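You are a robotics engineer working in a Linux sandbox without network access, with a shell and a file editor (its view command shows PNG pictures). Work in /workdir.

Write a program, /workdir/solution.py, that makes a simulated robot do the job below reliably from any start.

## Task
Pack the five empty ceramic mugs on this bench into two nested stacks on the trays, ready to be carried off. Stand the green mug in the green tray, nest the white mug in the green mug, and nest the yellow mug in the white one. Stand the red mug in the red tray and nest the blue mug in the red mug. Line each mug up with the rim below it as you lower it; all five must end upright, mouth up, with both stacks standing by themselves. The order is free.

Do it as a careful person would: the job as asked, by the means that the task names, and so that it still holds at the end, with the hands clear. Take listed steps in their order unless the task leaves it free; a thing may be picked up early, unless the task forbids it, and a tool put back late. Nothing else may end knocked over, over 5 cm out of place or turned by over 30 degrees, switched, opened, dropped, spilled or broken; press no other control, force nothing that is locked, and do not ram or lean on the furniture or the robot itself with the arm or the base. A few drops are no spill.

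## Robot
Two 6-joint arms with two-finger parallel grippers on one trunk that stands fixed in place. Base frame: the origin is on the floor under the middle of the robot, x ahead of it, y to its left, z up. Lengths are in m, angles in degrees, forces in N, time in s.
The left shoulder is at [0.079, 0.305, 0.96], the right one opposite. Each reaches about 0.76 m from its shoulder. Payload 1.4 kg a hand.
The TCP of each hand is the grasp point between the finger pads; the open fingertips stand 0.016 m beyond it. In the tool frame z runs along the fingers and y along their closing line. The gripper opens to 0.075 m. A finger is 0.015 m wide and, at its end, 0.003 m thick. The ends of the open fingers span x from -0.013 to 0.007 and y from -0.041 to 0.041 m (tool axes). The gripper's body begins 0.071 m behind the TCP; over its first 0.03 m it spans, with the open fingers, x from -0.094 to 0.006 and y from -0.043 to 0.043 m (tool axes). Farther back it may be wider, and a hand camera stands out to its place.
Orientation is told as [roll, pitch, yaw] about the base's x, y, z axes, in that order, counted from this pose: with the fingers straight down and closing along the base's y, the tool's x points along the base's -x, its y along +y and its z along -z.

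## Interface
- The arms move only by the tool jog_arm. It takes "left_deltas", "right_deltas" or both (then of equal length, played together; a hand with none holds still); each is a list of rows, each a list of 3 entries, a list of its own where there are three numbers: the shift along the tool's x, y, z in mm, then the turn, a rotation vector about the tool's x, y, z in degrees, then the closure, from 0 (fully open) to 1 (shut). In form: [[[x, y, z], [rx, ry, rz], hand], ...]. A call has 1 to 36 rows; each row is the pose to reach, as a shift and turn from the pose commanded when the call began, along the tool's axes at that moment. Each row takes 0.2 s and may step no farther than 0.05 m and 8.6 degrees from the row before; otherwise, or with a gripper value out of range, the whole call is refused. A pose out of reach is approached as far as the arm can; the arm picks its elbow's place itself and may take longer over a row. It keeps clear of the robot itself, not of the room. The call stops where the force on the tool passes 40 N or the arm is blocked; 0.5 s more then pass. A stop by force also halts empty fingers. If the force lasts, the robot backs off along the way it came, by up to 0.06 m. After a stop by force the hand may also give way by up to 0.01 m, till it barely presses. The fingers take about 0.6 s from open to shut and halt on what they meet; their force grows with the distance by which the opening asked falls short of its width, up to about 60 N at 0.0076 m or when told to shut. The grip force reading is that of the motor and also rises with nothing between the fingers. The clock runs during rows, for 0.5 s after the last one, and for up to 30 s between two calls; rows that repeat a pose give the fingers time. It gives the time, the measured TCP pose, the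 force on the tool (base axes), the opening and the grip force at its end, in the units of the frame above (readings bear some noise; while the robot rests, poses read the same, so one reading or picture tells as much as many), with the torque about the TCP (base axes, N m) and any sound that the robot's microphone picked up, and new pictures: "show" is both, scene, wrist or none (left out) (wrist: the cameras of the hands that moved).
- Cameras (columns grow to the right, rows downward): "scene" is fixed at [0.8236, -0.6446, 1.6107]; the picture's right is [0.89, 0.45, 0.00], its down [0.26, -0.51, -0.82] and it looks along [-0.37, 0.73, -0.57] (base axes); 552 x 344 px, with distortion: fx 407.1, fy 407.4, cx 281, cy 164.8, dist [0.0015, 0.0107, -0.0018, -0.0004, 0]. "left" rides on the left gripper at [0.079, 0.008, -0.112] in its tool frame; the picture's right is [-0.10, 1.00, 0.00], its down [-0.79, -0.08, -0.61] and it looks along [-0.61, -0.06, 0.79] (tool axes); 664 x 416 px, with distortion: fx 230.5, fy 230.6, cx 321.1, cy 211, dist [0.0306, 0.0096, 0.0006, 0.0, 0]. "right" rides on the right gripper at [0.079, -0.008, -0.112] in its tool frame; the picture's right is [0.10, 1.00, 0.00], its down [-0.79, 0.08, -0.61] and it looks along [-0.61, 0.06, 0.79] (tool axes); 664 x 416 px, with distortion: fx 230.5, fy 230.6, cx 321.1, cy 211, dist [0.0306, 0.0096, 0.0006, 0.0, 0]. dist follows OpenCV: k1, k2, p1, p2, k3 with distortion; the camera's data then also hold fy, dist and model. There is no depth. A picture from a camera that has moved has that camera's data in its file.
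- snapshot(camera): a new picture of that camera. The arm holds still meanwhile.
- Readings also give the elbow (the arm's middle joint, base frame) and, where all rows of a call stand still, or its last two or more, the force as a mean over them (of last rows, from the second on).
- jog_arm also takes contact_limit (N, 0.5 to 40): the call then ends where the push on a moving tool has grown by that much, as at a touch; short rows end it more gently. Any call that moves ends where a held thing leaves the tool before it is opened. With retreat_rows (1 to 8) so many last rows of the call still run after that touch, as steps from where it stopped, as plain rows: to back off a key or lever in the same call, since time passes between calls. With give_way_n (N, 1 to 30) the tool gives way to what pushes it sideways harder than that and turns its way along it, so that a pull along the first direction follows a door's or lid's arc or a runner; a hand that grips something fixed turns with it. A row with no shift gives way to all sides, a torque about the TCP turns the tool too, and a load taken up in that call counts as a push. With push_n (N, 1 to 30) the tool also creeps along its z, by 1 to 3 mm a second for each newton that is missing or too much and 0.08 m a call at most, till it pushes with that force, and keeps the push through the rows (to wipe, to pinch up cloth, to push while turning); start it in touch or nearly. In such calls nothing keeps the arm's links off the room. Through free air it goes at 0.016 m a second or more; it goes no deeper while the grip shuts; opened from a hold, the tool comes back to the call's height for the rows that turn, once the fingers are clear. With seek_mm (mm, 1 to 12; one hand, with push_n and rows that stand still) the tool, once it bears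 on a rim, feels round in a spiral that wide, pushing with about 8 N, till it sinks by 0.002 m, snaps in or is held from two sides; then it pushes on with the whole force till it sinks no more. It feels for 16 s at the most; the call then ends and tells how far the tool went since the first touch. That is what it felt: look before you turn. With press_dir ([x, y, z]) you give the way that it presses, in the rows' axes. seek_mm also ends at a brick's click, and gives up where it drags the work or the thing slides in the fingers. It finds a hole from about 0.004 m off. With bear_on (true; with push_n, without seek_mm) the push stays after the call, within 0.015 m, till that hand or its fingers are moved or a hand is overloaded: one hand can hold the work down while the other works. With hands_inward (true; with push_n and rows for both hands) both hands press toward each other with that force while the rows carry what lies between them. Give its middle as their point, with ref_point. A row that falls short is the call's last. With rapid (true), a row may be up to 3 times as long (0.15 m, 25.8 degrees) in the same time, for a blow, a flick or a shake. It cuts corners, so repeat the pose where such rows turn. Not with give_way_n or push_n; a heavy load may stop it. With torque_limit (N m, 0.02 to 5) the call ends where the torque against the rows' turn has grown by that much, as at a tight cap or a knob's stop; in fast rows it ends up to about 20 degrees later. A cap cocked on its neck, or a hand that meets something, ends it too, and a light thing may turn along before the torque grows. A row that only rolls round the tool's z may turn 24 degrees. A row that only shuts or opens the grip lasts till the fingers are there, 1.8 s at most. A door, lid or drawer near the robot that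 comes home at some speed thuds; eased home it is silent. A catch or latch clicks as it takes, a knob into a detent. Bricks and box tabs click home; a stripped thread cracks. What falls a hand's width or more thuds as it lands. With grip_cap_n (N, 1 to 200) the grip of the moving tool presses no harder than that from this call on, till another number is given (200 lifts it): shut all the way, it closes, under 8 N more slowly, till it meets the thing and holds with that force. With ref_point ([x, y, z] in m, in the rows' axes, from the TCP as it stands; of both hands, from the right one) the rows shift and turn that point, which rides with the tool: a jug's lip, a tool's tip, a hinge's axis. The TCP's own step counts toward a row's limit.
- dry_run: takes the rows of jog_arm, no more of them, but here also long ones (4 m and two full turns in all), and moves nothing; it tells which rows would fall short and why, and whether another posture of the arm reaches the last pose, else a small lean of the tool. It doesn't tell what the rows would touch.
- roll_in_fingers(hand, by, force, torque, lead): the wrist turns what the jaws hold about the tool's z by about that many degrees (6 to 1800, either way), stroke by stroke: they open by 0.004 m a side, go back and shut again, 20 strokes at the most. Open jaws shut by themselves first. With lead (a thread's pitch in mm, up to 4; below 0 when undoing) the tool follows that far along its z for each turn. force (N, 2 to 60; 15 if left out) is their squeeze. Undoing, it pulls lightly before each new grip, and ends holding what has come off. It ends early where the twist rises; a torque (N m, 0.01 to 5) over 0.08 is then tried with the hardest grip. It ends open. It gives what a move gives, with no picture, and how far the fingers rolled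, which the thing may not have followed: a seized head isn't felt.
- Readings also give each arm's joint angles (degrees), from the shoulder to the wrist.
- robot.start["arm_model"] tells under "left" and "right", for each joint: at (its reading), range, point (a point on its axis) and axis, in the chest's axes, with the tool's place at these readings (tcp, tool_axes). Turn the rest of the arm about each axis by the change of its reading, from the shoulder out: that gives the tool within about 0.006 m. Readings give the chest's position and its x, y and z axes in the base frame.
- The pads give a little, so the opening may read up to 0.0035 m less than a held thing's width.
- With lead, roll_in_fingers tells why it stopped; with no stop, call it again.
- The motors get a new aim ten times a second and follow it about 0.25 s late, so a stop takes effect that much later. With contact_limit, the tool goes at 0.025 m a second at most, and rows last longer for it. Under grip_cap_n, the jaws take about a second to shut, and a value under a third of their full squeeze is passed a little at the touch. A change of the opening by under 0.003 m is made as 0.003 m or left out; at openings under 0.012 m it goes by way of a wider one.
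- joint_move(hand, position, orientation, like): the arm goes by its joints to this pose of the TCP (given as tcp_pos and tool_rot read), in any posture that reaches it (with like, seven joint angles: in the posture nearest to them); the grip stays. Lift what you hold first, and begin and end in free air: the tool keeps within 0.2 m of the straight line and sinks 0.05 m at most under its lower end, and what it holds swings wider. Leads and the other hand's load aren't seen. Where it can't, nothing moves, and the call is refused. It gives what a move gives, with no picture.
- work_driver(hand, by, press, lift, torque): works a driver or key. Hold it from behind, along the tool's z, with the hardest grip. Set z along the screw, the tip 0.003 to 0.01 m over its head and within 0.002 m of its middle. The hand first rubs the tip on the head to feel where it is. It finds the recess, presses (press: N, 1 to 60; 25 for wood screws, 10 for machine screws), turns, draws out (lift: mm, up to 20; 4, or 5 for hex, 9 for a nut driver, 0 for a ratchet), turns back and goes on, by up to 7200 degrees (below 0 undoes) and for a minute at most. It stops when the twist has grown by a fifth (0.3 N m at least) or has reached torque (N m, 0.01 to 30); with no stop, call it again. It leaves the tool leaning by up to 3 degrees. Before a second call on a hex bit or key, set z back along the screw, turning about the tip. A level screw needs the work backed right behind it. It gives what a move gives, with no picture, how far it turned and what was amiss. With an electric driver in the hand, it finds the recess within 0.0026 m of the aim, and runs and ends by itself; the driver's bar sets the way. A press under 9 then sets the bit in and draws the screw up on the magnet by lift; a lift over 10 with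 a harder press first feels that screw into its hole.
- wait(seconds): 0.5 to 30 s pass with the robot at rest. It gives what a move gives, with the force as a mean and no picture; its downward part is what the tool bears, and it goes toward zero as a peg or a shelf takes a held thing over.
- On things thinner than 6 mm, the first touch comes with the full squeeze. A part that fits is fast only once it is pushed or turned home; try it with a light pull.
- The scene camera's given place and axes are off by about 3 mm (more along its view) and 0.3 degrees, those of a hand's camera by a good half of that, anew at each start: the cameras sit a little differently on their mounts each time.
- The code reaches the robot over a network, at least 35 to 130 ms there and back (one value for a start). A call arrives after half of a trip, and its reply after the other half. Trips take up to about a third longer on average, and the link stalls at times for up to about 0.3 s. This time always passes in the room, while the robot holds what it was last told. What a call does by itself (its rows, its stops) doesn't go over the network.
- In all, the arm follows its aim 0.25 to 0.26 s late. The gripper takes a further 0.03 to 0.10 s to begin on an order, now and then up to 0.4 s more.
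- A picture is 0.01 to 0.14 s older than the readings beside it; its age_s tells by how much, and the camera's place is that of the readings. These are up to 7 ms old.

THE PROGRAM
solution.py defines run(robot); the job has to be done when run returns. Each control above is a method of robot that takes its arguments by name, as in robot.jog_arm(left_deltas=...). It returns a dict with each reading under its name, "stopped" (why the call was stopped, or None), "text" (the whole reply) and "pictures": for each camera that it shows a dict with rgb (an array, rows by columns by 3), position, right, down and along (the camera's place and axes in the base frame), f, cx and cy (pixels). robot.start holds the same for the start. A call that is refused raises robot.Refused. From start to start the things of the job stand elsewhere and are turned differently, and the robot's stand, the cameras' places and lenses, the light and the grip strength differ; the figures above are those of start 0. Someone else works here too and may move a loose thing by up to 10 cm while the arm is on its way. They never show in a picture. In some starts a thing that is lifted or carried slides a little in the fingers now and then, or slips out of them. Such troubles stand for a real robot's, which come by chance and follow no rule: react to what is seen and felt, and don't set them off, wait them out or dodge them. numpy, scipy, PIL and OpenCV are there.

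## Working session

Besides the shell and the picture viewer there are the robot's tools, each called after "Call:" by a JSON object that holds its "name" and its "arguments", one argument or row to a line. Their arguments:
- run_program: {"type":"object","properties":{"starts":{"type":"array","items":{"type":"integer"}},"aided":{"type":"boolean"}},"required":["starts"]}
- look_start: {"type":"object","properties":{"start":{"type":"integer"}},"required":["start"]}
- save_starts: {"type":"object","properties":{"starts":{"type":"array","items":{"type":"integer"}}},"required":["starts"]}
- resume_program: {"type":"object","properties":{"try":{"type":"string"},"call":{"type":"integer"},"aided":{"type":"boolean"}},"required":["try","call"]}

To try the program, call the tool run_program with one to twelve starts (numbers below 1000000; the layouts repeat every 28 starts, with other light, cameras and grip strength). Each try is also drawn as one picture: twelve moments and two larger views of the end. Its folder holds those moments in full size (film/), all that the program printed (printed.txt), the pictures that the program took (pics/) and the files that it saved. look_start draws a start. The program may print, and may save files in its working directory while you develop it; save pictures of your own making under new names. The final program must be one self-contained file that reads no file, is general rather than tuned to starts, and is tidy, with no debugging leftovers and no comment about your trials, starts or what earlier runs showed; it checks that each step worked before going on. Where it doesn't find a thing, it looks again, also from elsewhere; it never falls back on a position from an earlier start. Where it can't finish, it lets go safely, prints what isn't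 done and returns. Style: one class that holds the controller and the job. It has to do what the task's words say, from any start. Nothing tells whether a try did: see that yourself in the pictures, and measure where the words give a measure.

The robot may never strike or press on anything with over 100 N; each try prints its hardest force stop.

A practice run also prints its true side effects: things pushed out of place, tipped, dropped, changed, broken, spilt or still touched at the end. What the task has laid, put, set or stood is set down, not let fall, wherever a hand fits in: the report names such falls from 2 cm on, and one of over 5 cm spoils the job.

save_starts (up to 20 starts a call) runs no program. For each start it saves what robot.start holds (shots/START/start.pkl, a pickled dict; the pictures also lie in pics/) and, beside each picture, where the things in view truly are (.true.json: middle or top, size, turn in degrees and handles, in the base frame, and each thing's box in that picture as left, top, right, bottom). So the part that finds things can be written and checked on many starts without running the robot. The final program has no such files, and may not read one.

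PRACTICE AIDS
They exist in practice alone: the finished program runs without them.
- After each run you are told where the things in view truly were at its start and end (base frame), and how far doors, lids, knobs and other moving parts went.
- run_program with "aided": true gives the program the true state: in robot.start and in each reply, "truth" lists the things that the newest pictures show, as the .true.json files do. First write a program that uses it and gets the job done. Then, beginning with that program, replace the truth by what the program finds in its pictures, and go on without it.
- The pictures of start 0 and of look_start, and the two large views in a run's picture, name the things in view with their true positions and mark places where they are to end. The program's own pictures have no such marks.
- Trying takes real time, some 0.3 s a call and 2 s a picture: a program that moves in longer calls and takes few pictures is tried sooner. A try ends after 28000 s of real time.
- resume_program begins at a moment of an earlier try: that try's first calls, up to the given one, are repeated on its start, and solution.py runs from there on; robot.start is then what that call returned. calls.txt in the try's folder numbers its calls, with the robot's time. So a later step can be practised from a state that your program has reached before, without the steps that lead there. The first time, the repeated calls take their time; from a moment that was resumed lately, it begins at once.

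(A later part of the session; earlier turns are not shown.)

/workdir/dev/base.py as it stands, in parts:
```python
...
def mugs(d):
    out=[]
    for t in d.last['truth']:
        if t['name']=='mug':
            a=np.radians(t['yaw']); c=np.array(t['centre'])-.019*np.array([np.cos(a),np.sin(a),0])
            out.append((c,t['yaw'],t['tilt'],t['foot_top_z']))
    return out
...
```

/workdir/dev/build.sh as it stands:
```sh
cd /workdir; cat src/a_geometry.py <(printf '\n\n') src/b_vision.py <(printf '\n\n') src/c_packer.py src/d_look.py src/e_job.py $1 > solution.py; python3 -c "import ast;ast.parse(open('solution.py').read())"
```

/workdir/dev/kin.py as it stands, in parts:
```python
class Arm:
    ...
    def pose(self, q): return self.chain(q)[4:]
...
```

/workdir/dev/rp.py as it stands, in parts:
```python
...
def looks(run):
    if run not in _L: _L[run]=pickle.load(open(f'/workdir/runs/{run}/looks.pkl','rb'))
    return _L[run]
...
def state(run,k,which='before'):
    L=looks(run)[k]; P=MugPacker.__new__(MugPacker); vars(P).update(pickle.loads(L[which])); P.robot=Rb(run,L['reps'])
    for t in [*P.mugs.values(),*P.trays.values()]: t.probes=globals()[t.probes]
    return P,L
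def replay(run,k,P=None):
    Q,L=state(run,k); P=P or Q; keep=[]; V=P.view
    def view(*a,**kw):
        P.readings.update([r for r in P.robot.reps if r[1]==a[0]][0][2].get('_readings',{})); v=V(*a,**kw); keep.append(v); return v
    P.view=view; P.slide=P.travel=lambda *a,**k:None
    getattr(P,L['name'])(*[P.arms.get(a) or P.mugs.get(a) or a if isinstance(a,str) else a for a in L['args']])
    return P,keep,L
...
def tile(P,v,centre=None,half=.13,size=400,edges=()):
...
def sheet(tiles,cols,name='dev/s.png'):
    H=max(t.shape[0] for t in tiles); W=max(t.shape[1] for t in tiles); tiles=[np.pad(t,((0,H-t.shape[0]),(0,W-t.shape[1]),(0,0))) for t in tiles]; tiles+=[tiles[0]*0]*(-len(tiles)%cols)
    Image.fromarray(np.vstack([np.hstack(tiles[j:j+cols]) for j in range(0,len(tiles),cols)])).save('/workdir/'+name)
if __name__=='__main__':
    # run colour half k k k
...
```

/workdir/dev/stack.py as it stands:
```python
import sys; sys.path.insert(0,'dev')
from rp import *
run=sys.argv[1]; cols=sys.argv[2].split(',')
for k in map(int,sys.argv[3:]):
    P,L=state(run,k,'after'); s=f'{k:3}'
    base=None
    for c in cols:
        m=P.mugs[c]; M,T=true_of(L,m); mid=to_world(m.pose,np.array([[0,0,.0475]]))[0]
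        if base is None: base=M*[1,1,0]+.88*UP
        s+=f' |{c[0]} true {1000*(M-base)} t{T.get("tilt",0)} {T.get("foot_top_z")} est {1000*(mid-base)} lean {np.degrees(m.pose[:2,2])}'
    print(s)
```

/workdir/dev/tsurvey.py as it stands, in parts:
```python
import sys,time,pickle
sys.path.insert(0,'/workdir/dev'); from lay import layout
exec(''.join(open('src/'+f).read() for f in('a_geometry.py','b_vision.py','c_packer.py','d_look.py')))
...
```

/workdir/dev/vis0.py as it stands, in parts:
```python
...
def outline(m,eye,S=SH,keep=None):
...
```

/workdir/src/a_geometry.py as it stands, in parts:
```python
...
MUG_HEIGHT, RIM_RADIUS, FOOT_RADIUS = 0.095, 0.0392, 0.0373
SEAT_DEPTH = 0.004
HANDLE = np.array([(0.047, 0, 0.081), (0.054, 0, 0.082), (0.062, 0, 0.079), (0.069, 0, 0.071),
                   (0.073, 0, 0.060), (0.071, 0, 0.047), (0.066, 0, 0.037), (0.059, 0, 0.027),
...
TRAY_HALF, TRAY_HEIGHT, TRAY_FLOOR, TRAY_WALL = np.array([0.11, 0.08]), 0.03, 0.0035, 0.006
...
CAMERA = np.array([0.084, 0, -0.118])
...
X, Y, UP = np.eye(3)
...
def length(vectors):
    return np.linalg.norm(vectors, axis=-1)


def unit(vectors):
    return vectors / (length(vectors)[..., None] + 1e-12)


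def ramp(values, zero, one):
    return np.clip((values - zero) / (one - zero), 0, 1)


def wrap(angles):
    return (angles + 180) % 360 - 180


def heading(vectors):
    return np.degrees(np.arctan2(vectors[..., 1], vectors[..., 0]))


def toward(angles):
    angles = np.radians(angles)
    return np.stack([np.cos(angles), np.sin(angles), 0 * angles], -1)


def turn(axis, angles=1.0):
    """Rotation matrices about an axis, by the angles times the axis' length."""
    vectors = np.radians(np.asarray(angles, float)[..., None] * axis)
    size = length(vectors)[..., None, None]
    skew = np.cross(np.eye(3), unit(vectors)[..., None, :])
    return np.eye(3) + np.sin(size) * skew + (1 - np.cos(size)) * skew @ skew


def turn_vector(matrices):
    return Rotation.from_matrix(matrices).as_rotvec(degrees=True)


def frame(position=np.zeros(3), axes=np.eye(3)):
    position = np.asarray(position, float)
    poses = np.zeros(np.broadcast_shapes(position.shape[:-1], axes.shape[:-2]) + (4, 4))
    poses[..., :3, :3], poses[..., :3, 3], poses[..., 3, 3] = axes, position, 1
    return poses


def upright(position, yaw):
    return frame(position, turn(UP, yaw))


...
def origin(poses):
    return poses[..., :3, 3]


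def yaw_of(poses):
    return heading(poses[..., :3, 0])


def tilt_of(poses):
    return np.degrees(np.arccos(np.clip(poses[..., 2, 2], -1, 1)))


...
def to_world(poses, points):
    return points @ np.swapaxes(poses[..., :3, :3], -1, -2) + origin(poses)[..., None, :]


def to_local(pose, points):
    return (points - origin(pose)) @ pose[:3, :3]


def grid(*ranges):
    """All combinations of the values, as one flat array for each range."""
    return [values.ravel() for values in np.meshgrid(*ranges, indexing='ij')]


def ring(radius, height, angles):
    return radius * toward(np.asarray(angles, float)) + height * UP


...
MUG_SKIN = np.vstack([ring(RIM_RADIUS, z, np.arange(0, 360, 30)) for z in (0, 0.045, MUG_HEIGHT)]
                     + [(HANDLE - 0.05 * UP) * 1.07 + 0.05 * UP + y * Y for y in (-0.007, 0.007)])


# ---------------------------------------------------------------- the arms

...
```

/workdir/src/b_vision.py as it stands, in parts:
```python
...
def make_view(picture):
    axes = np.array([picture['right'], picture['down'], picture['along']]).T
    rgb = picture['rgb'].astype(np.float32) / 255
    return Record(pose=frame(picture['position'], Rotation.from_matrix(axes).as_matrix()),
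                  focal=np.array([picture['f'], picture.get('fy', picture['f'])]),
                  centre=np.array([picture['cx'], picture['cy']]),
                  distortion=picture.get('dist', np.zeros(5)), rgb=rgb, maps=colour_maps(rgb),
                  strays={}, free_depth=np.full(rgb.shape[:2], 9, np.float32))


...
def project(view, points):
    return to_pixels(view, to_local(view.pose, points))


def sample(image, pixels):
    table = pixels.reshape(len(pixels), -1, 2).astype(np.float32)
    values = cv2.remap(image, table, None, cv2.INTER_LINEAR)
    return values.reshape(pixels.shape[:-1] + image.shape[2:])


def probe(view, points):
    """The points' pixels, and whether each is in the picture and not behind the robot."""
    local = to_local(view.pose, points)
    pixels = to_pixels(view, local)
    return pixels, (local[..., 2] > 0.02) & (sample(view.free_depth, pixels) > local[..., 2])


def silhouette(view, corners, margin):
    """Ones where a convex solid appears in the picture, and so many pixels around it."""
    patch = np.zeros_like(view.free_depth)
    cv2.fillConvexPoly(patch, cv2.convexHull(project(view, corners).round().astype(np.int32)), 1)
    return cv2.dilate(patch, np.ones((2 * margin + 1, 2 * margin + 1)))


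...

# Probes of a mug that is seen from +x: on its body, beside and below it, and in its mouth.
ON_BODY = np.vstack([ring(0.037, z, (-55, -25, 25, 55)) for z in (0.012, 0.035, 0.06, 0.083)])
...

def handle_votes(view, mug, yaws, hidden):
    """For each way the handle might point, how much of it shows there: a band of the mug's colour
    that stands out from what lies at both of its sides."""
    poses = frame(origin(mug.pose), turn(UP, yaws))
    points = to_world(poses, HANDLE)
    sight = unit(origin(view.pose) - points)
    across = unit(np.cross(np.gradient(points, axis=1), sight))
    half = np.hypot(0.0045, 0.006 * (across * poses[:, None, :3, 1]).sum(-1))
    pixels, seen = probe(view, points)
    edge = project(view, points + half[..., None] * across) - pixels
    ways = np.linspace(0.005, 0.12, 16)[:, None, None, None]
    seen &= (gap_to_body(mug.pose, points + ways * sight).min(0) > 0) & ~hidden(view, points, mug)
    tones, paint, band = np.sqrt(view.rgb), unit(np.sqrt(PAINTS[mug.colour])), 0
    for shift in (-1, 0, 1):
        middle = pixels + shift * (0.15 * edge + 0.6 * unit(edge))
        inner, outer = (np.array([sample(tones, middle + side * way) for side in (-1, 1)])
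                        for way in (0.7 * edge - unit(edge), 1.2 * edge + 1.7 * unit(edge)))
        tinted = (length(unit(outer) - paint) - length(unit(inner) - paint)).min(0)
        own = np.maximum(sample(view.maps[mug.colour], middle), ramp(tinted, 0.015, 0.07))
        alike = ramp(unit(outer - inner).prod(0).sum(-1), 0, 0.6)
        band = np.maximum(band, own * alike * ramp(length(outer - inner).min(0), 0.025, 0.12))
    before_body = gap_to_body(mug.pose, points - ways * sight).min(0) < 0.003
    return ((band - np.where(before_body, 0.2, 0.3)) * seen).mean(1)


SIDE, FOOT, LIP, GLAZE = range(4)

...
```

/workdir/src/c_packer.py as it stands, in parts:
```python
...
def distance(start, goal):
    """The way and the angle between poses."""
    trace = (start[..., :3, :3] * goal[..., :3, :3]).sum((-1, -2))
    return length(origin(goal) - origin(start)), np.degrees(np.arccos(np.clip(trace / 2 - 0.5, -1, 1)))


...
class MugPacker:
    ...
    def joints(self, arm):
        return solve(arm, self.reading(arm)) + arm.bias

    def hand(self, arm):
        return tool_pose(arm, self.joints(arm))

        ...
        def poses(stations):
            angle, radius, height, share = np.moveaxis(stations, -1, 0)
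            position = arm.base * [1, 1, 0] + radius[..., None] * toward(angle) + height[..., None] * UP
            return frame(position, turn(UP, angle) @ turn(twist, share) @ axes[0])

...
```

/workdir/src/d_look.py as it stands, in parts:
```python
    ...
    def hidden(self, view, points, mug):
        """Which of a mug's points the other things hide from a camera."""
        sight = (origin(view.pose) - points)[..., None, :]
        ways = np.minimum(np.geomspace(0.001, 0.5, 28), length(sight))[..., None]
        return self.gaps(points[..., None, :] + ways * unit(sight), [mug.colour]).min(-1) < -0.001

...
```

```bash
cd /workdir && python3 - <<'E'
import sys; sys.path.insert(0,'/workdir/dev')
from rp import *
T=[]
for k in (23,24,31,33):
    P,V,L=replay('019_start12',k)
    for v in V[:2]: T.append(tile(P,v,np.array([.61,.52,.93]),.13,320))
    print(k,origin(P.mugs['white'].pose)*100,yaw_of(P.mugs['white'].pose),P.mugs['white'].edges)
sheet(T,4)
E
python3 dev/stack.py 019_start14 green,white,yellow 51 52 53 54 55 56 57 58 59 60 62 65 66 67 | cut -c1-12,68-300
```

```text
23 [62.3 53.8 88. ] -96.000000005182 23.22540489879236
24 [59.6 50.  88. ] 15.000000003147676 55.91317294680755
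31 [59.5 49.9 88. ] 17.999999999940886 47.98770570075843
33 [59.8 50.6 88. ] 18.000000000588003 31.6015853313402
 51 |g true an [-0. -0.] |w true [  0.3  -0.2 143. ] t1 [0.974, 1.072] est [ -1.4  -0.5 141.5] lean [ 0.5 -0.4] |y true [-245.5  166.    65. ] t1 [0.896, 0.994] est [-245.1  167.6   66. ] lean [1.2 0.8]
 52 |g true an [-0. -0.] |w true [  0.3  -0.2 143. ] t1 [0.975, 1.072] est [ -0.8   0.1 141.5] lean [ 0.6 -0.4] |y true [-24.6  20.1 252. ] t22 [1.065, 1.198] est [-25.6  17.  237.8] lean [16.7 -7.2]
 53 |g true an [-0. -0.] |w true [  0.3  -0.2 143. ] t1 [0.975, 1.072] est [ -2.4   0.8 141.5] lean [ 0.6 -0.4] |y true [ 11.3  -0.2 262. ] t5 [1.089, 1.195] est [  9.7   0.6 258.3] lean [ 4.3 -2.2]
 54 |g true an [-0. -0.] |w true [  0.3  -0.2 143. ] t1 [0.975, 1.072] est [ -2.4  -0.6 141.5] lean [ 0.7 -0.4] |y true [  3.3  -2.2 251. ] t1 [1.083, 1.179] est [  1.2  -0.2 250.5] lean [ 0.1 -0.5]
 55 |g true an [-0. -0.] |w true [  0.3  -0.2 143. ] t1 [0.975, 1.072] est [ -4.2  -2.1 141.5] lean [ 0.6 -0.5] |y true [  0.3  -4.2 241. ] t0 [1.073, 1.169] est [ -1.6  -4.1 238.8] lean [ 1.3 -0.6]
 56 |g true an [-0. -0.] |w true [  0.3  -0.2 143. ] t1 [0.975, 1.071] est [ -5.2  -1.8 141.5] lean [ 0.5 -0.4] |y true [ -2.7  -3.2 245. ] t1 [1.076, 1.174] est [ -2.7 -11.4 232.8] lean [ 0.4 -0.8]
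 57 |g true an [-0. -0.] |w true [  0.3  -0.2 143. ] t1 [0.975, 1.071] est [ -6.   -1.6 141.5] lean [ 0.4 -0.3] |y true [ -6.4   6.7 252. ] t2 [1.083, 1.182] est [ -6.2  -2.8 241. ] lean [-0.2  0.6]
 58 |g true an [-0. -0.] |w true [  0.3  -0.2 143. ] t1 [0.975, 1.071] est [ -6.   -1.6 141.5] lean [ 0.3 -0.2] |y true [ -5.3   8.1 253. ] t1 [1.084, 1.183] est [ -5.8  -1.1 241.7] lean [0.5 0.1]
 59 |g true an [-0. -0.] |w true [  0.3  -0.2 143. ] t1 [0.975, 1.071] est [ -6.1  -1.5 141.5] lean [ 0.2 -0.1] |y true [ -6.4   6.7 238. ] t1 [1.07, 1.167] est [-13.5  -7.2 228.7] lean [-1.5  0.3]
 60 |g true an [-0. -0.] |w true [ -0.7  -0.2 143. ] t1 [0.975, 1.071] est [ -2.1  -2.1 141.5] lean [0.1 0.1] |y true [ -4.3   7.1 255. ] t0 [1.087, 1.182] est [ -9.7  -8.1 250.8] lean [ 0.3 -1. ]
 62 |g true an [-0.  0.] |w true [ -0.7  -0.2 143. ] t1 [0.975, 1.071] est [ -2.   -4.2 141.5] lean [-0.1  0.4] |y true [  2.  10. 244.] t3 [1.074, 1.174] est [ -4.6 -12.4 237.3] lean [ 1.5 -1. ]
 65 |g true an [-0.  0.] |w true [ -0.7  -0.2 143. ] t1 [0.974, 1.071] est [ -2.2  -5.1 141.5] lean [-0.   0.2] |y true [  0.2  16.6 239. ] t2 [1.07, 1.168] est [ -2.8  -6.2 232.6] lean [ 3.3 -0.7]
 66 |g true an [-0.  0.] |w true [ -0.7   0.8 141. ] t5 [0.968, 1.075] est [ -2.2  -2.6 141.5] lean [-0.1  0.3] |y true [ -5.7 -10.7 228. ] t46 [1.044, 1.173] est [ -5.1  -2.1 231.7] lean [2.8 1.7]
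 67 |g true an [-0.  0.] |w true [ -0.7   0.8 141. ] t5 [0.968, 1.075] est [ -2.2  -2.2 141.5] lean [-0.1  0.3] |y true [ -5.7 -10.7 228. ] t46 [1.044, 1.173] est [-13.2 -11.5 231.9] lean [-10.2  -9.3]
```

View /workdir/dev/s.png

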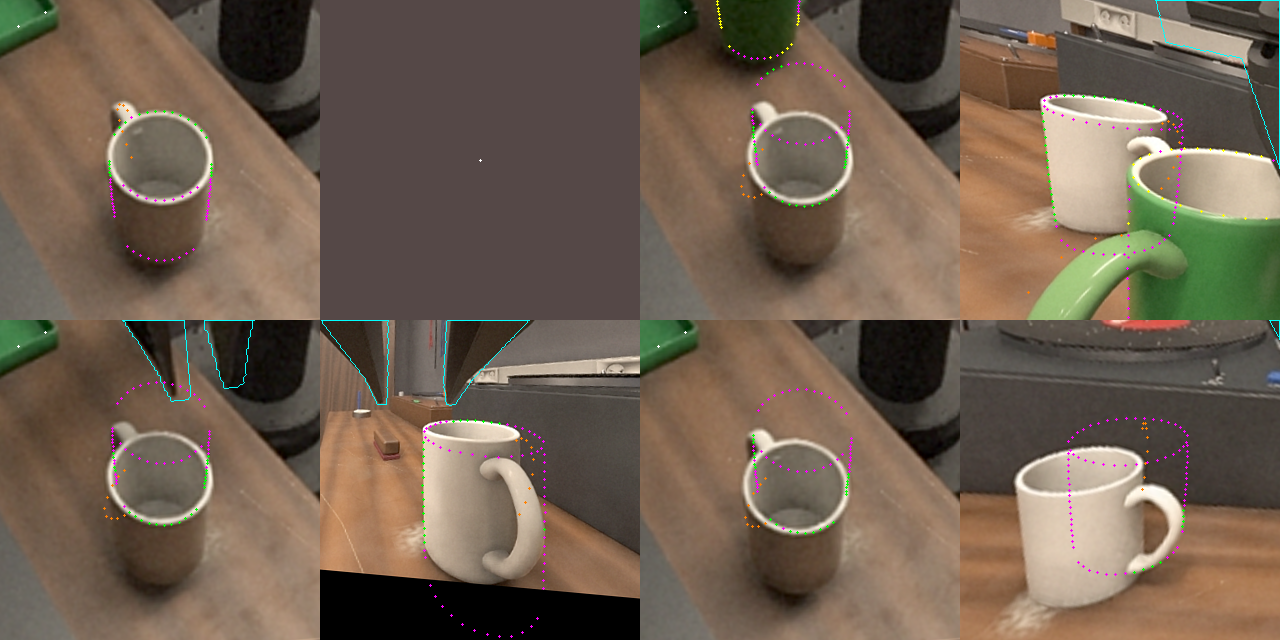

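```bash
cd /workdir && cat > dev/bench.py <<'E'
"""errors of logged looks against the truth"""
import sys; sys.path.insert(0,'/workdir/dev')
from rp import *
import os
COL=['green','white','yellow','red','blue']
_T={}
def true_track(run):
    """per look: colour -> truth entry (identified by continuity with the estimates)"""
    if run in _T: return _T[run]
    from scipy.optimize import linear_sum_assignment as lsa
    out=[]
    for k,L in enumerate(looks(run)):
        P,_=state(run,k,'after'); T=[]
        for n,c,r in L['reps'][-3:]:
            for t in r.get('truth',[]):
                if t['name']=='mug' and all(length(np.array(t['centre'])-u['centre'])>.01 for u in T): T.append(t)
        cs=[c for c in COL if P.mugs[c].pose is not None]
        if not T or not cs: out.append({}); continue
        est=np.array([to_world(P.mugs[c].pose,np.array([[.0188,0,.0475]]))[0] for c in cs])
        D=length(est[:,None]-np.array([t['centre'] for t in T]))
        i,j=lsa(D); out.append({cs[a]:T[b] for a,b in zip(i,j) if D[a,b]<.13})
    _T[run]=out; return out
def true_mid(t):
    c=np.array(t['centre']); h=np.array(t['handles'][0])-c if t.get('handles') else None
    if t.get('tilt',0)<3 or h is None: return c-.0188*toward(t['yaw'])
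    # handle point lies level with the centre in the mug's frame (about)
    return c-.0188*unit(h)
def errors(P,T):
    E={}
    for c,t in T.items():
        m=P.mugs[c]
        if m.pose is None: continue
        E[c]=(1000*(to_world(m.pose,np.array([[0,0,.0475]]))[0]-true_mid(t)),tilt_of(m.pose)-t.get('tilt',0),wrap(yaw_of(m.pose)-t['yaw']),t.get('tilt',0))
    return E
def report(run,k,P,L,T,lim=7):
    E=errors(P,T); bad=[]
    if not E: return bad
    med=np.median([e[0] for e in E.values()],0)
    for c,(d,dt,dy,t) in E.items():
        focus=L['name']!='look' or c==L['args'][0] or P.mugs[L['args'][0]].below is P.mugs[c]
        if length(d-med)>(lim if focus else 12) or abs(dt)>5 or (focus and abs(dy)>18): bad.append(f'{c[0]}{"*" if any(a.held is P.mugs[c] for a in P.arms.values()) else ""}:{length(d-med):.0f}mm t{dt:+.0f}({t}) y{dy:+.0f}')
    return bad
RUNS=sorted(r for r in os.listdir('/workdir/runs') if os.path.exists(f'/workdir/runs/{r}/looks.pkl') and r>='017')
if __name__=='__main__':
    for run in sys.argv[1:] or RUNS:
        TT=true_track(run); s=[]
        for k,L in enumerate(looks(run)):
            P,_=state(run,k,'after'); b=report(run,k,P,L,TT[k])
            if b: s.append(f'#{k} '+' '.join(b))
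        print(run,len(TT),len(s),' | '.join(s)[:520])
E
python3 dev/bench.py; python3 - <<'E'
import sys; sys.path.insert(0,'/workdir/dev')
from bench import *
T=true_track('019_start3')[0]
for c,t in T.items(): print(c,t)
E
```

```text
017_start1 63 3 #32 g*:7mm t+0(1) y+1 | #37 w*:9mm t+0(2) y+8 | #38 w:8mm t+0(0) y+0
017_start5 59 0 
018_start0 65 3 #38 w*:10mm t+0(1) y-8 | #52 y*:13mm t+2(1) y+1 | #53 y*:2mm t+5(3) y+1
018_start2 74 4 #32 w*:15mm t-7(12) y+14 | #33 w:39mm t+0(0) y-98 | #34 w:38mm t+0(0) y-59 | #60 y*:8mm t+2(1) y-0
018_start4 74 5 #36 w:3mm t+0(0) y+140 | #37 w:4mm t+0(0) y+140 | #38 w:4mm t+0(0) y+140 | #39 w*:4mm t-0(1) y+132 | #40 w*:4mm t+1(0) y+132
018_start6 37 5 #13 b*:8mm t+1(1) y+3 | #33 w:24mm t-89(89) y+43 | #34 w:27mm t-89(89) y+43 | #35 w:28mm t-89(89) y+43 | #36 w:28mm t-89(89) y+43
019_start10 121 36 #21 g*:10mm t+1(2) y-5 | #30 w:7mm t+0(0) y-2 | #41 w:2mm t-8(9) y+2 | #42 w:2mm t-9(10) y-0 | #43 w:3mm t-8(9) y-0 | #44 w:2mm t-6(7) y-0 | #45 w:1mm t-5(6) y-0 | #47 w:4mm t-9(10) y-1 y*:11mm t+4(1) y+2 | #48 w:3mm t-9(10) y-1 | #49 w:2mm t-9(10) y-1 | #50 w:3mm t-8(9) y-1 | #51 w:3mm t-6(8) y-0 | #53 w:4mm t-8(10) y-1 | #54 w:4mm t-8(10) y-1 | #55 w:4mm t-7(9) y-1 | #56 w:4mm t-7(9) y-1 | #58 w:4mm t-6(9) y-1 | #59 w:4mm t-6(9) y-1 | #60 w:5mm t-6(9) y-1 | #61 y*:8mm t+2(0) y-1 | #62 y*:7mm t+1(1) y-1 | #63 w:4m
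019_start11 58 3 #13 b*:10mm t+2(1) y+1 | #46 y*:8mm t+1(1) y+0 | #47 y*:8mm t-1(5) y-2
019_start12 51 28 #14 b*:7mm t-5(7) y-2 | #24 w:49mm t+0(0) y+111 | #25 w:49mm t+0(0) y+111 | #26 w:49mm t+0(0) y+111 | #27 w:50mm t+0(0) y+111 | #28 w:50mm t+0(0) y+111 | #29 w:50mm t+0(0) y+111 | #30 w:50mm t+0(0) y+111 | #31 w:50mm t+0(0) y+114 | #32 w:52mm t+0(0) y+114 | #33 w:51mm t+0(0) y+114 | #34 w:51mm t+0(0) y+114 | #35 w:51mm t+0(0) y+114 | #36 w:51mm t+0(0) y+114 b*:8mm t-1(6) y-1 | #37 w:51mm t+0(0) y+114 b*:22mm t-0(3) y-2 | #38 w:51mm t+0(0) y+114 b*:17mm t-1(11) y-3 | #39 w:51mm t+0(0) y+114 | #40 w:47mm t+0(0) y+114
019_start13 110 10 #19 b*:9mm t+1(1) y+2 | #29 g:7mm t+0(0) y-0 | #33 g*:17mm t+0(3) y+5 | #34 g:13mm t+0(0) y+2 | #35 g:13mm t+0(0) y+2 | #36 g:13mm t+0(0) y+2 | #37 g:11mm t+0(0) y+2 w*:8mm t+1(1) y-0 | #38 g:11mm t+0(0) y+2 w*:12mm t+1(2) y+3 | #39 g:11mm t+0(0) y+2 w*:11mm t+1(1) y+2 | #55 y*:9mm t-0(1) y-1
019_start14 78 23 #45 y*:6mm t-2(3) y-20 | #56 y*:13mm t-0(1) y-3 | #57 y*:13mm t-1(2) y-3 | #58 y*:13mm t-1(1) y-4 | #59 y*:16mm t+1(1) y-6 | #60 y*:14mm t+1(0) y-7 | #61 y*:11mm t+2(1) y-7 | #62 y*:20mm t-1(3) y-9 | #63 y*:17mm t-2(3) y-9 | #64 y*:17mm t-0(2) y-9 | #65 y*:20mm t+1(2) y-11 | #66 y:11mm t-43(46) y-13 | #67 y:10mm t-32(46) y-13 | #68 y:9mm t-31(46) y-13 | #69 y:8mm t-32(47) y-13 | #70 y:10mm t-37(52) y-7 | #71 y:8mm t-38(52) y-7 | #72 y:10mm t-25(53) y-7 | #73 y:11mm t-24(53) y-8 | #74 w:4mm t-7(7) y+3 y:15mm t-25(56
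019_start15 81 13 #13 g*:16mm t-3(4) y+1 | #14 g:14mm t+0(0) y-0 | #15 g:11mm t+0(0) y+0 | #16 g:11mm t+0(0) y+0 | #17 g:11mm t+0(0) y+0 | #18 g:9mm t+0(0) y+0 | #19 g:9mm t+0(0) y+0 | #20 g:8mm t+0(0) y+0 | #21 g:8mm t+0(0) y+0 | #36 y*:22mm t-3(6) y+3 | #37 y*:24mm t-2(3) y+3 | #72 b*:5mm t-7(22) y-2 | #73 b*:7mm t-6(11) y-1
019_start3 68 13 #1 w:91mm t+0(0) y-25 | #2 w:91mm t+0(0) y-25 | #3 w:88mm t+0(0) y-25 | #4 w:90mm t+0(0) y-25 | #5 w:89mm t+0(0) y-25 | #29 g*:8mm t+2(1) y-5 | #34 g*:8mm t+1(1) y+1 | #35 g:13mm t+0(0) y+1 | #36 g:13mm t+0(0) y+1 | #37 g:13mm t+0(0) y+1 | #38 g:12mm t+0(0) y+1 | #39 g:9mm t+0(0) y+1 w*:7mm t+1(2) y+6 | #59 y*:9mm t+1(1) y+1
019_start7 57 1 #13 b*:9mm t+1(1) y-0
019_start8 57 0 
019_start9 45 3 #36 y*:15mm t+1(2) y-2 | #37 y*:13mm t+1(1) y-2 | #38 y*:8mm t-2(3) y-6
green {'name': 'mug', 'centre': [0.399, 0.224, 0.927], 'size': [0.116, 0.078, 0.095], 'yaw': 23.0, 'tilt': 0, 'foot_top_z': [0.88, 0.975], 'handles': [[0.448, 0.245, 0.935]]}
white {'name': 'mug', 'centre': [0.507, 0.368, 0.927], 'size': [0.116, 0.078, 0.095], 'yaw': -53.0, 'tilt': 0, 'foot_top_z': [0.88, 0.975], 'handles': [[0.539, 0.325, 0.935]]}
yellow {'name': 'mug', 'centre': [0.437, 0.099, 0.927], 'size': [0.116, 0.078, 0.095], 'yaw': 18.0, 'tilt': 0, 'foot_top_z': [0.88, 0.975], 'handles': [[0.488, 0.115, 0.935]]}
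red {'name': 'mug', 'centre': [0.474, -0.046, 0.927], 'size': [0.116, 0.078, 0.095], 'yaw': -73.0, 'tilt': 0, 'foot_top_z': [0.88, 0.975], 'handles': [[0.489, -0.098, 0.935]]}
blue {'name': 'mug', 'centre': [0.508, -0.218, 0.927], 'size': [0.116, 0.078, 0.095], 'yaw': 93.0, 'tilt': 0, 'foot_top_z': [0.88, 0.975], 'handles': [[0.505, -0.165, 0.935]]}
```

```bash
cd /workdir && python3 dev/rp.py 019_start14 yellow 0.13 55 56 59 65 && python3 - <<'E'
from PIL import Image
im=Image.open('/workdir/dev/s.png'); print(im.size)
E
```

```text
(1600, 1200)
```

View /workdir/dev/s.png

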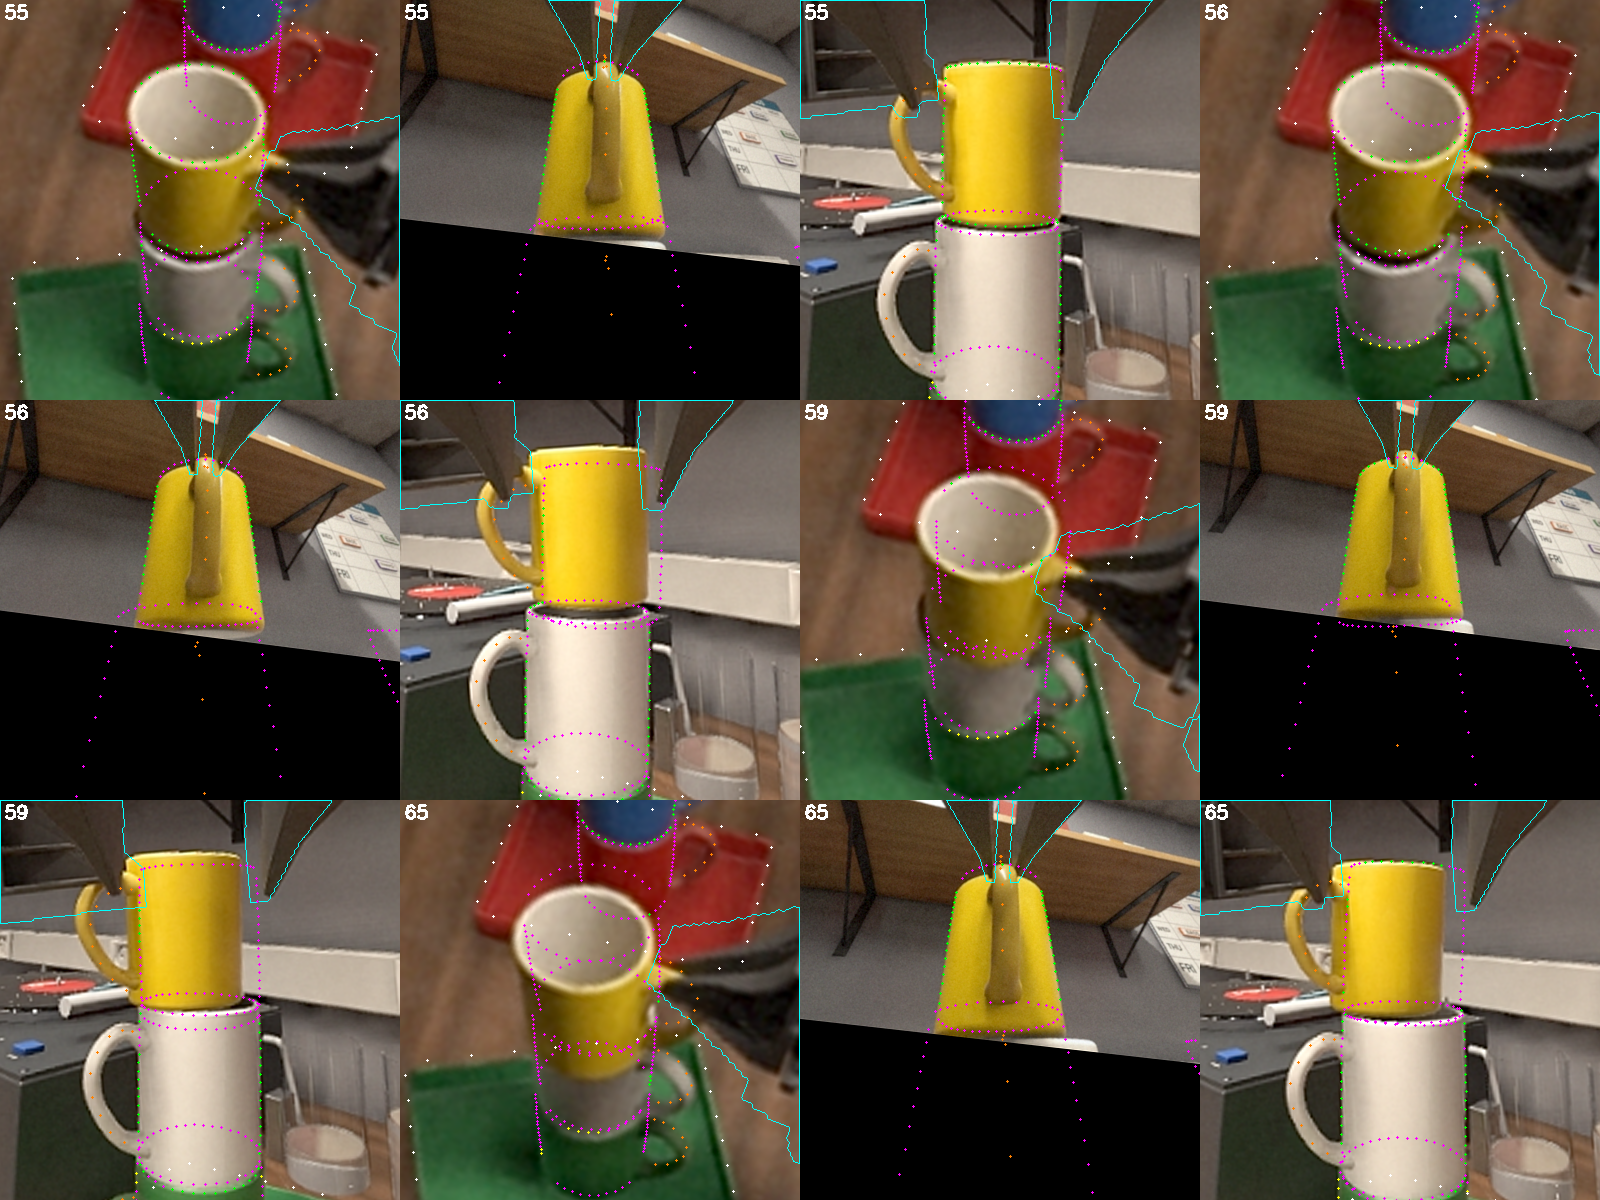

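```bash
cd /workdir && python3 - <<'E'
import sys; sys.path.insert(0,'/workdir/dev')
from bench import *
rows=[];grips=[]
for run in RUNS:
    TT=true_track(run); last={}
    for k,L in enumerate(looks(run)):
        P,_=state(run,k,'after'); B,_=state(run,k)
        good=not report(run,k,P,L,TT[k],5)
        names=L['args'][1:] if L['name']=='look' else ['left','right']
        for n in names:
            a,b=P.arms[n],B.arms[n]
            if n in last and L['name']=='look':
                h0,h1=B.hand(b),P.hand(a); w,an=distance(h0,h1); wc=length(to_world(h0,CAMERA[None])-to_world(h1,CAMERA[None]))[0]
                trav=abs(P.joints(a)-last[n][0]).max()
                if good and last[n][1]: rows.append((trav,bool(a.held),a.load!=last[n][2],1000*w,1000*wc,an))
                if good and last[n][1] and a.held:
                    g=np.linalg.inv(b.grip)@a.grip; grips.append((last[n][3],1000*length(to_world(g,np.array([[0,0,.0475]]))[0]-[0,0,.0475]),tilt_of(g)))
            last[n]=(P.joints(a),good,a.load,bool(a.held))
R=np.array(rows,float)
for held in(0,1):
  for ch in (0,1):
    for lo,hi in((0,.1),(.1,5),(5,15),(15,40),(40,400)):
        m=(R[:,0]>=lo)&(R[:,0]<hi)&(R[:,1]==held)&(R[:,2]==ch)
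        if m.sum()>3: print('held',held,'loadchange',ch,'travel',lo,hi,m.sum(),'tcp',np.percentile(R[m,3],[50,90,100]),'cam',np.percentile(R[m,4],[50,90,100]),'ang',np.percentile(R[m,5],[50,90,100]))
G=np.array(grips,float)
for h in(0,1): m=G[:,0]==h; print('grip change, held before',h,m.sum(),np.percentile(G[m,1],[50,75,90,100]),np.percentile(G[m,2],[50,75,90,100]))
P,_=state('019_start8',30,'after'); print([a.bias for a in P.arms.values()])
E
```

```text
held 0 loadchange 0 travel 0.1 5 211 tcp [ 1.4  4.  12.8] cam [ 1.7  4.3 12.7] ang [0.3 0.8 1.4]
held 0 loadchange 0 travel 5 15 139 tcp [ 1.9  4.2 10.3] cam [ 2.4  4.6 10.2] ang [0.6 1.5 4.2]
held 0 loadchange 0 travel 15 40 63 tcp [ 2.8  8.2 13.1] cam [3.2 7.  9.4] ang [0.8 2.  3.7]
held 0 loadchange 0 travel 40 400 128 tcp [ 5.7 10.4 19. ] cam [ 5.2 10.  16.5] ang [1.3 2.2 6.8]
held 0 loadchange 1 travel 0.1 5 24 tcp [2.1 3.4 5.2] cam [2.3 4.4 8.2] ang [0.5 0.9 1.6]
held 0 loadchange 1 travel 5 15 36 tcp [1.8 3.6 4.3] cam [2.  4.1 7.6] ang [0.5 1.  1.5]
held 0 loadchange 1 travel 15 40 5 tcp [2.6 4.8 5.6] cam [3.1 5.4 6.1] ang [0.8 2.  2.7]
held 1 loadchange 0 travel 0.1 5 99 tcp [ 1.4  4.1 11.8] cam [ 1.8  5.2 11.8] ang [0.4 1.4 2.5]
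held 1 loadchange 0 travel 5 15 45 tcp [2.5 4.6 6.8] cam [2.6 5.6 7.9] ang [0.4 1.5 2.7]
held 1 loadchange 0 travel 15 40 8 tcp [ 3.6  8.3 10.1] cam [ 4.5 10.6 12.5] ang [0.6 2.2 2.3]
held 1 loadchange 0 travel 40 400 84 tcp [ 4.9 10.2 17.3] cam [ 4.6  8.8 18. ] ang [1.4 2.5 4.4]
held 1 loadchange 1 travel 0.1 5 54 tcp [ 2.7  4.4 11.3] cam [2.3 4.  7.6] ang [0.5 1.3 2.7]
held 1 loadchange 1 travel 5 15 121 tcp [ 2.1  4.1 10.6] cam [ 2.5  4.4 10.9] ang [0.6 1.5 2.5]
grip change, held before 0 110 [ 2.1  3.6  6.  16. ] [0.9 1.3 2.  3. ]
grip change, held before 1 303 [ 1.1  2.1  4.3 44.2] [ 0.6  1.1  2.  20.9]
[array([-0.3, -0.9, -0.4,  0.8, -1.2, -2.4]), array([-0.7, -2.7,  4.9, -4. , -1.6,  0.7])]
```

```bash
cd /workdir && mkdir -p old && cp -r src old/src_019 && python3 - <<'E'
p='src/b_vision.py'; s=open(p).read()
head=s[:s.index("# Probes of a mug that is seen from +x")]
hv=s[s.index("def handle_votes"):s.index("SIDE, FOOT, LIP, GLAZE = range(4)")]
hv=hv.replace("def handle_votes(view, mug, yaws, hidden):","def handle_votes(view, mug, hidden):").replace("poses = frame(origin(mug.pose), turn(UP, yaws))","poses = mug.pose @ upright(np.zeros(3), SPINS)")
mid='''# ---------------------------------------------------------------- finding things by their colours

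# Probes of a mug that is seen from +x: on its body, all round it, and in its mouth.
ON_BODY = np.vstack([ring(0.037, z, (-55, -25, 25, 55)) for z in (0.012, 0.035, 0.06, 0.083)])
OFF_BODY = np.vstack([ring(0.047, z, (-90, 90)) for z in (0.009, 0.035, 0.06, 0.086)]
                     + [ring(0.047, -0.007, (-30, 0, 30)), ring(0.047, 0.103, (150, 180, 210))])
IN_MOUTH = ring(0.024, MUG_HEIGHT, np.arange(0, 360, 60))

# Probes of a tray: along each wall, and the way in which that wall faces.
WALL_NORMALS = np.repeat(toward(np.arange(0, 360, 90)), 7, 0)
WALL_POINTS = (WALL_NORMALS + np.tile(np.linspace(-0.85, 0.85, 7), 4)[:, None]
               * np.cross(UP, WALL_NORMALS)) * [*TRAY_HALF, 0]


def mug_probes(poses, eye):
    """Points that show a mug's colour, points that do not, and points that show its inside;
    also the sine of the angle from which the eye looks into the mouth."""
    sight = ((eye - origin(poses))[:, None] @ poses[:, :3, :3])[:, 0] - MUG_HEIGHT * UP
    facing = poses @ upright(np.zeros(3), heading(sight))
    around = OFF_BODY * np.ones((len(poses), 1, 1))
    around[sight[:, 2] < -MUG_HEIGHT / 2, :, 0] *= -1
    return [to_world(facing, points) for points in (ON_BODY, around, IN_MOUTH)], unit(sight)[:, 2]


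def tray_probes(poses, eye):
    """Points just inside and just outside a tray's outline."""
    walls, normals = to_world(poses, WALL_POINTS), WALL_NORMALS @ np.swapaxes(poses[:, :3, :3], 1, 2)
    far = (((eye - walls) * normals).sum(-1) < 0)[..., None]
    edge, outward = walls + far * TRAY_HEIGHT * UP, 0.003 * (normals + np.where(far, UP, -UP))
    return [edge - outward, edge + outward], None


def likeness(view, thing, groups, steepness):
    """How well the picture shows a thing at its probes: 1 at best, 0 where it is not in view."""
    def mean(image, group):
        pixels, seen = probe(view, groups[group])
        return (sample(image, pixels) * seen).mean(1), seen.mean(1)

    own = view.maps[thing.colour]
    on, seen = mean(own, 0)
    if not thing.is_mug:
        return on - 0.3 * (seen - on) - 1.2 * mean(own, 1)[0]
    stray = view.strays.get(thing.colour, own)
    apart = mean(stray, 0)[0]
    body = apart - 1.2 * mean(stray, 1)[0] - 0.3 * ramp(abs(steepness), 0.97, 0.85) * (seen - on)
    if thing.colour == 'white':
        # Its outside may mirror the wood, but its inside is always pale.
        pale, seen = mean(own, 2)
        mouth, weight = mean(stray, 2)[0] - (seen - pale), 0.6 * ramp(steepness, 0.15, 0.6)
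        return (1 - weight) * body + weight * (mouth - mean(stray, 1)[0])
    # Against a tray of its own colour, a mug shows mainly by its white inside.
    pale, seen = mean(view.maps['white'] - own, 2)
    return body + 0.6 * ramp(steepness, 0.15, 0.35) * np.minimum(pale - 0.4 * seen, on - apart)


def discount(view, things):
    """Notes how much of each colour shows apart from the trays and the other mugs' insides."""
    view.strays = dict(view.maps)
    for thing in things:
        colour, corners = ('white', MUG_SKIN[:36]) if thing.is_mug else (thing.colour, TRAY_CORNERS)
        corners = to_world(thing.pose, corners)
        if thing.colour != 'white' and to_local(view.pose, corners)[:, 2].min() > 0.015:
            view.strays[colour] = view.strays[colour] * (1 - 0.85 * silhouette(view, corners, 2))


def match(views, thing, poses):
    return np.concatenate([
        sum(likeness(view, thing, *thing.probes(batch, origin(view.pose))) for view in views)
        for batch in np.array_split(poses, 1 + len(poses) // 4000)])


def likeliest(views, thing, poses, count, least):
    """Up to so many poses, unlike each other, that match the pictures better than the least."""
    scores, picks = match(views, thing, poses), []
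    while len(picks) < count and scores.max() > least:
        picks.append(poses[scores.argmax()])
        way, angle = distance(picks[-1], poses)
        scores[(way < 0.03) & (angle < 25)] = least
    return picks


def scatter(pose, spans, step, yaws=(0,)):
    """A pose, shifted over a level grid and turned about the vertical."""
    x, y, yaw = grid(*(step * np.arange(-(span // step), span // step + 1) for span in spans), yaws)
    return upright(origin(pose) + np.stack([x, y, 0 * x], 1), yaw) @ frame(-origin(pose)) @ pose


def tipped(pose, pivot, turns, shifts):
    """A pose, turned about a point by each of the rotation vectors and moved by each shift."""
    changes = frame(pivot + shifts[:, None], turn(turns)).reshape(-1, 4, 4)
    return changes @ frame(-pivot) @ pose


def register(view, things, span):
    """Turns a camera, by up to that many degrees, till its picture shows the things in place."""
    for steps in (np.linspace(-span, span, 13), np.linspace(-span, span, 7) / 6):
        turns = turn(np.stack(grid(steps, steps, steps[::3] / 2), 1))
        back = view.pose @ np.linalg.inv(frame(axes=turns)) @ np.linalg.inv(view.pose)
        scores = -0.02 * length(turn_vector(turns)) / span
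        for thing in things:
            groups, steepness = thing.probes(thing.pose[None], origin(view.pose))
            scores += likeness(view, thing, [to_world(back, group[0]) for group in groups], steepness)
        view.pose = view.pose @ frame(axes=turns[scores.argmax()])


'''
tail='''# ---------------------------------------------------------------- measuring things by their edges

SIDE, FOOT, LIP, GLAZE = range(4)


def mug_outline(eye):
    """The edges of a mug for an eye in its axes: points, their outward normals and their kinds."""
    heights = np.linspace(0.008, 0.088, 17)
    radii = np.interp(heights, (0, 0.05), (FOOT_RADIUS, RIM_RADIUS))
    edges = []
    for side in (-1, 1):
        out = toward(heading(eye) + side * np.degrees(np.arccos(radii / max(length(eye[:2]), 0.04))))
        edges.append((out * radii[:, None] + heights[:, None] * UP, out, SIDE))
    out = toward(heading(eye) + np.arange(-175, 180, 10))
    for kind, radius, height, fillet in ((FOOT, FOOT_RADIUS - 0.004, 0.004, 0.004),
                                         (LIP, RIM_RADIUS - 0.002, MUG_HEIGHT - 0.002, 0.002),
                                         (GLAZE, 0.0385, 0.0938, 0)):
        centres = out * radius + height * UP
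        level, above = ((eye - centres) * out).sum(1), eye[2] - height
        normals = unit(abs(level)[:, None] * UP - (above * np.sign(level))[:, None] * out)
        normals *= -1 if kind == FOOT else 1
        outer = (level > 0) & (above > 0.08 * level) if kind == GLAZE else (normals * out).sum(1) > 0
        shows = outer & (abs(normals[:, 2]) > 0.3)
        edges.append(((centres + fillet * normals)[shows], normals[shows], kind))
    points, normals = (np.vstack([edge[i] for edge in edges]) for i in (0, 1))
    return points, normals, np.concatenate([np.full(len(edge[0]), edge[2]) for edge in edges])


def tray_outline(eye):
    """The same for a tray: the top of its far walls and the bottom of its near ones."""
    far = (((eye - WALL_POINTS) * WALL_NORMALS).sum(1) < 0)[:, None]
    points = WALL_POINTS + far * TRAY_HEIGHT * UP
    normals = unit(np.cross(eye - points, np.cross(UP, WALL_NORMALS)))
    return points, normals * np.sign((normals * WALL_NORMALS).sum(1))[:, None], np.full(len(far), SIDE)


def find_edges(view, thing, reach, hidden):
    """Seeks a thing's edges within about that distance of where they are expected.

    Gives the expected points that are in view, how a shift of each would move it across its edge,
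    how far off the edge was found (both in shares of the reach), and how clear it was (0 to 1).
    """
    eye = to_local(thing.pose, origin(view.pose))
    points, normals, kinds = thing.outline(eye)
    points, normals = to_world(thing.pose, points), normals @ thing.pose[:3, :3].T
    pixels, seen = probe(view, points)
    seen[seen] = ~hidden(view, points[seen], thing)
    points, normals, kinds, pixels = points[seen], normals[seen], kinds[seen], pixels[seen]
    if not seen.any():
        return points, points, np.zeros(0), np.zeros(0)
    depth = to_local(view.pose, points)[:, 2:]
    reach = max(2, reach * (150 + view.focal[0] / max(depth.mean(), 0.12)))
    rates = (project(view, points[:, None] + 1e-4 * np.eye(3)) - pixels[:, None]) / 1e-4
    along = unit(np.einsum('ni,nij->nj', np.cross(normals, points - origin(view.pose)), rates))
    across = along[:, ::-1] * [1, -1]
    across *= np.sign(np.einsum('ni,nij,nj->n', normals, rates, across))[:, None]
    steps = np.arange(-round(reach) - 2.5, round(reach) + 2.6, 0.5)
    lines = pixels[:, None] + steps[:, None] * across[:, None]
    rgb = sum(sample(view.rgb, lines + k * along[:, None]) for k in (-1, 0, 1)) / 3
    change = (rgb[:, 2:] - rgb[:, :-2])[:, 4:-4]
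    own, pale = (sample(view.maps[colour], lines) for colour in (thing.colour, 'white'))
    free = sample(view.free_depth, lines) > depth
    strength, fitting = length(change), own[:, 1:-9] * (1 - 0.6 * own[:, 9:-1])
    # From above, the lip is a thin line that is brighter than what lies round it.
    bright = (kinds == LIP) & (eye[2] > MUG_HEIGHT), (kinds == GLAZE) & (thing.colour == 'white')
    for rows, sign, paleness in zip(bright, (-1, 1), (pale[:, 4:-6], pale[:, 6:-4])):
        strength[rows] = np.maximum(sign * change[rows].sum(2) / 3 ** 0.5, 0)
        fitting[rows] = np.maximum(paleness[rows], 0.5)
    peak = np.zeros(strength.shape, bool)
    peak[:, 1:-1] = (strength[:, 1:-1] >= strength[:, :-2]) & (strength[:, 1:-1] >= strength[:, 2:])
    steps = steps[5:-5]
    score = np.sqrt(strength) * fitting * peak * free[:, 3:-7] * free[:, 7:-3]
    rows = np.arange(len(points))
    best = np.clip((score * np.exp(-0.5 * (steps / reach) ** 2)).argmax(1), 1, len(steps) - 2)
    before, at, after = (strength[rows, best + k] for k in (-1, 0, 1))
    offsets = steps[best] + np.clip((before - after) / np.minimum(before - 2 * at + after, -1e-6),
                                    -1, 1) / 4
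    return (points, np.einsum('nj,nij->ni', across, rates) / reach, offsets / reach,
            ramp(score[rows, best], 0.06, 0.25))


def leeway(level, vertical=1e-5, tilt=1e-3, spin=1e-3):
    """How far a fit may shift a camera or a thing, and how far it may turn it."""
    return np.array([level, level, vertical, tilt, tilt, spin])


def pivot(part):
    return to_world(part.pose, part.hub[None])[0]


def fit_edges(views, things, hidden):
    """Shifts and turns cameras and things, each as far as its leeway allows, till the edges agree;
    a held mug also goes along with its hand's camera. Leaves each the leeway that remains, notes
    how many of a thing's edge points are in view and how many were found, and rates the outcome."""
    parts = views + things
    stiffness = np.concatenate([part.leeway for part in parts]) ** -2.0
    moved = np.zeros(stiffness.size)
    carriers = {j: i for (i, view), (j, thing) in product(enumerate(views), enumerate(parts))
                if view.arm and view.arm.held is thing}
    for reach in (0.018, 0.012, 0.007, 0.004, 0.002, 0.001):
        blocks = []
        for j, thing in enumerate(things, len(views)):
            thing.in_view = thing.found = 0
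            for i, view in enumerate(views):
                points, rates, offsets, clarity = find_edges(view, thing, reach, hidden)
                slopes = np.zeros((len(points), len(parts), 6))
                for k, sign in [(j, 1), (i, -1)] + [(carriers.get(j), 1)] * (j in carriers):
                    levers = np.radians(points - pivot(parts[k]))
                    slopes[:, k] += sign * np.hstack([rates, np.cross(levers, rates)])
                blocks.append((slopes.reshape(-1, moved.size), offsets, clarity))
                thing.in_view += len(points)
                thing.found += (clarity * ramp(abs(offsets), 0.7, 0.3)).sum()
        slopes, offsets, clarity = (np.concatenate(column) for column in zip(*blocks))
        step = np.zeros_like(moved)
        for scale in (2, 1, 0.7, 0.5, 0.35, 0.35):
            weights = 4 * clarity / (1 + ((offsets - slopes @ step) / scale) ** 2) ** 2
            spread = np.linalg.inv(slopes.T @ (slopes * weights[:, None]) + np.diag(stiffness))
            step = spread @ (slopes.T @ (weights * offsets) - stiffness * moved)
        moved += step
        changes = [frame(pivot(part) + change[:3], turn(change[3:])) @ frame(-pivot(part))
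                   for part, change in zip(parts, step.reshape(-1, 6))]
        for j, part in enumerate(parts):
            part.pose = (changes[carriers[j]] if j in carriers else np.eye(4)) @ changes[j] @ part.pose
    for part, rest in zip(parts, np.sqrt(np.diag(spread)).reshape(-1, 6)):
        part.leeway = rest
    return sum(thing.found - 0.25 * thing.in_view for thing in things) - stiffness @ moved ** 2 / 2
'''
head=head.replace("strays={}, free_depth","hub=np.zeros(3), strays={}, free_depth")
open(p,'w').write(head+mid+hv+tail)
p='src/a_geometry.py'; s=open(p).read()
s=s.replace("SEAT_DEPTH = 0.004\n","SEAT_DEPTH = 0.0034\n")
s=s.replace("""+ y * Y for y in (-0.007, 0.007)])
""","""+ y * Y for y in (-0.007, 0.007)])
TRAY_CORNERS = np.array(list(product(*zip(-TRAY_HALF, TRAY_HALF), (0, TRAY_HEIGHT))))
SPINS = wrap(np.arange(0, 360, 3.0))
""")
open(p,'w').write(s)
E
grep -n "def distance" -A5 src/c_packer.py
```

```text
18:def distance(start, goal):
19-    """The way and the angle between poses."""
20-    trace = (start[..., :3, :3] * goal[..., :3, :3]).sum((-1, -2))
21-    return length(origin(goal) - origin(start)), np.degrees(np.arccos(np.clip(trace / 2 - 0.5, -1, 1)))
22-
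23-
```

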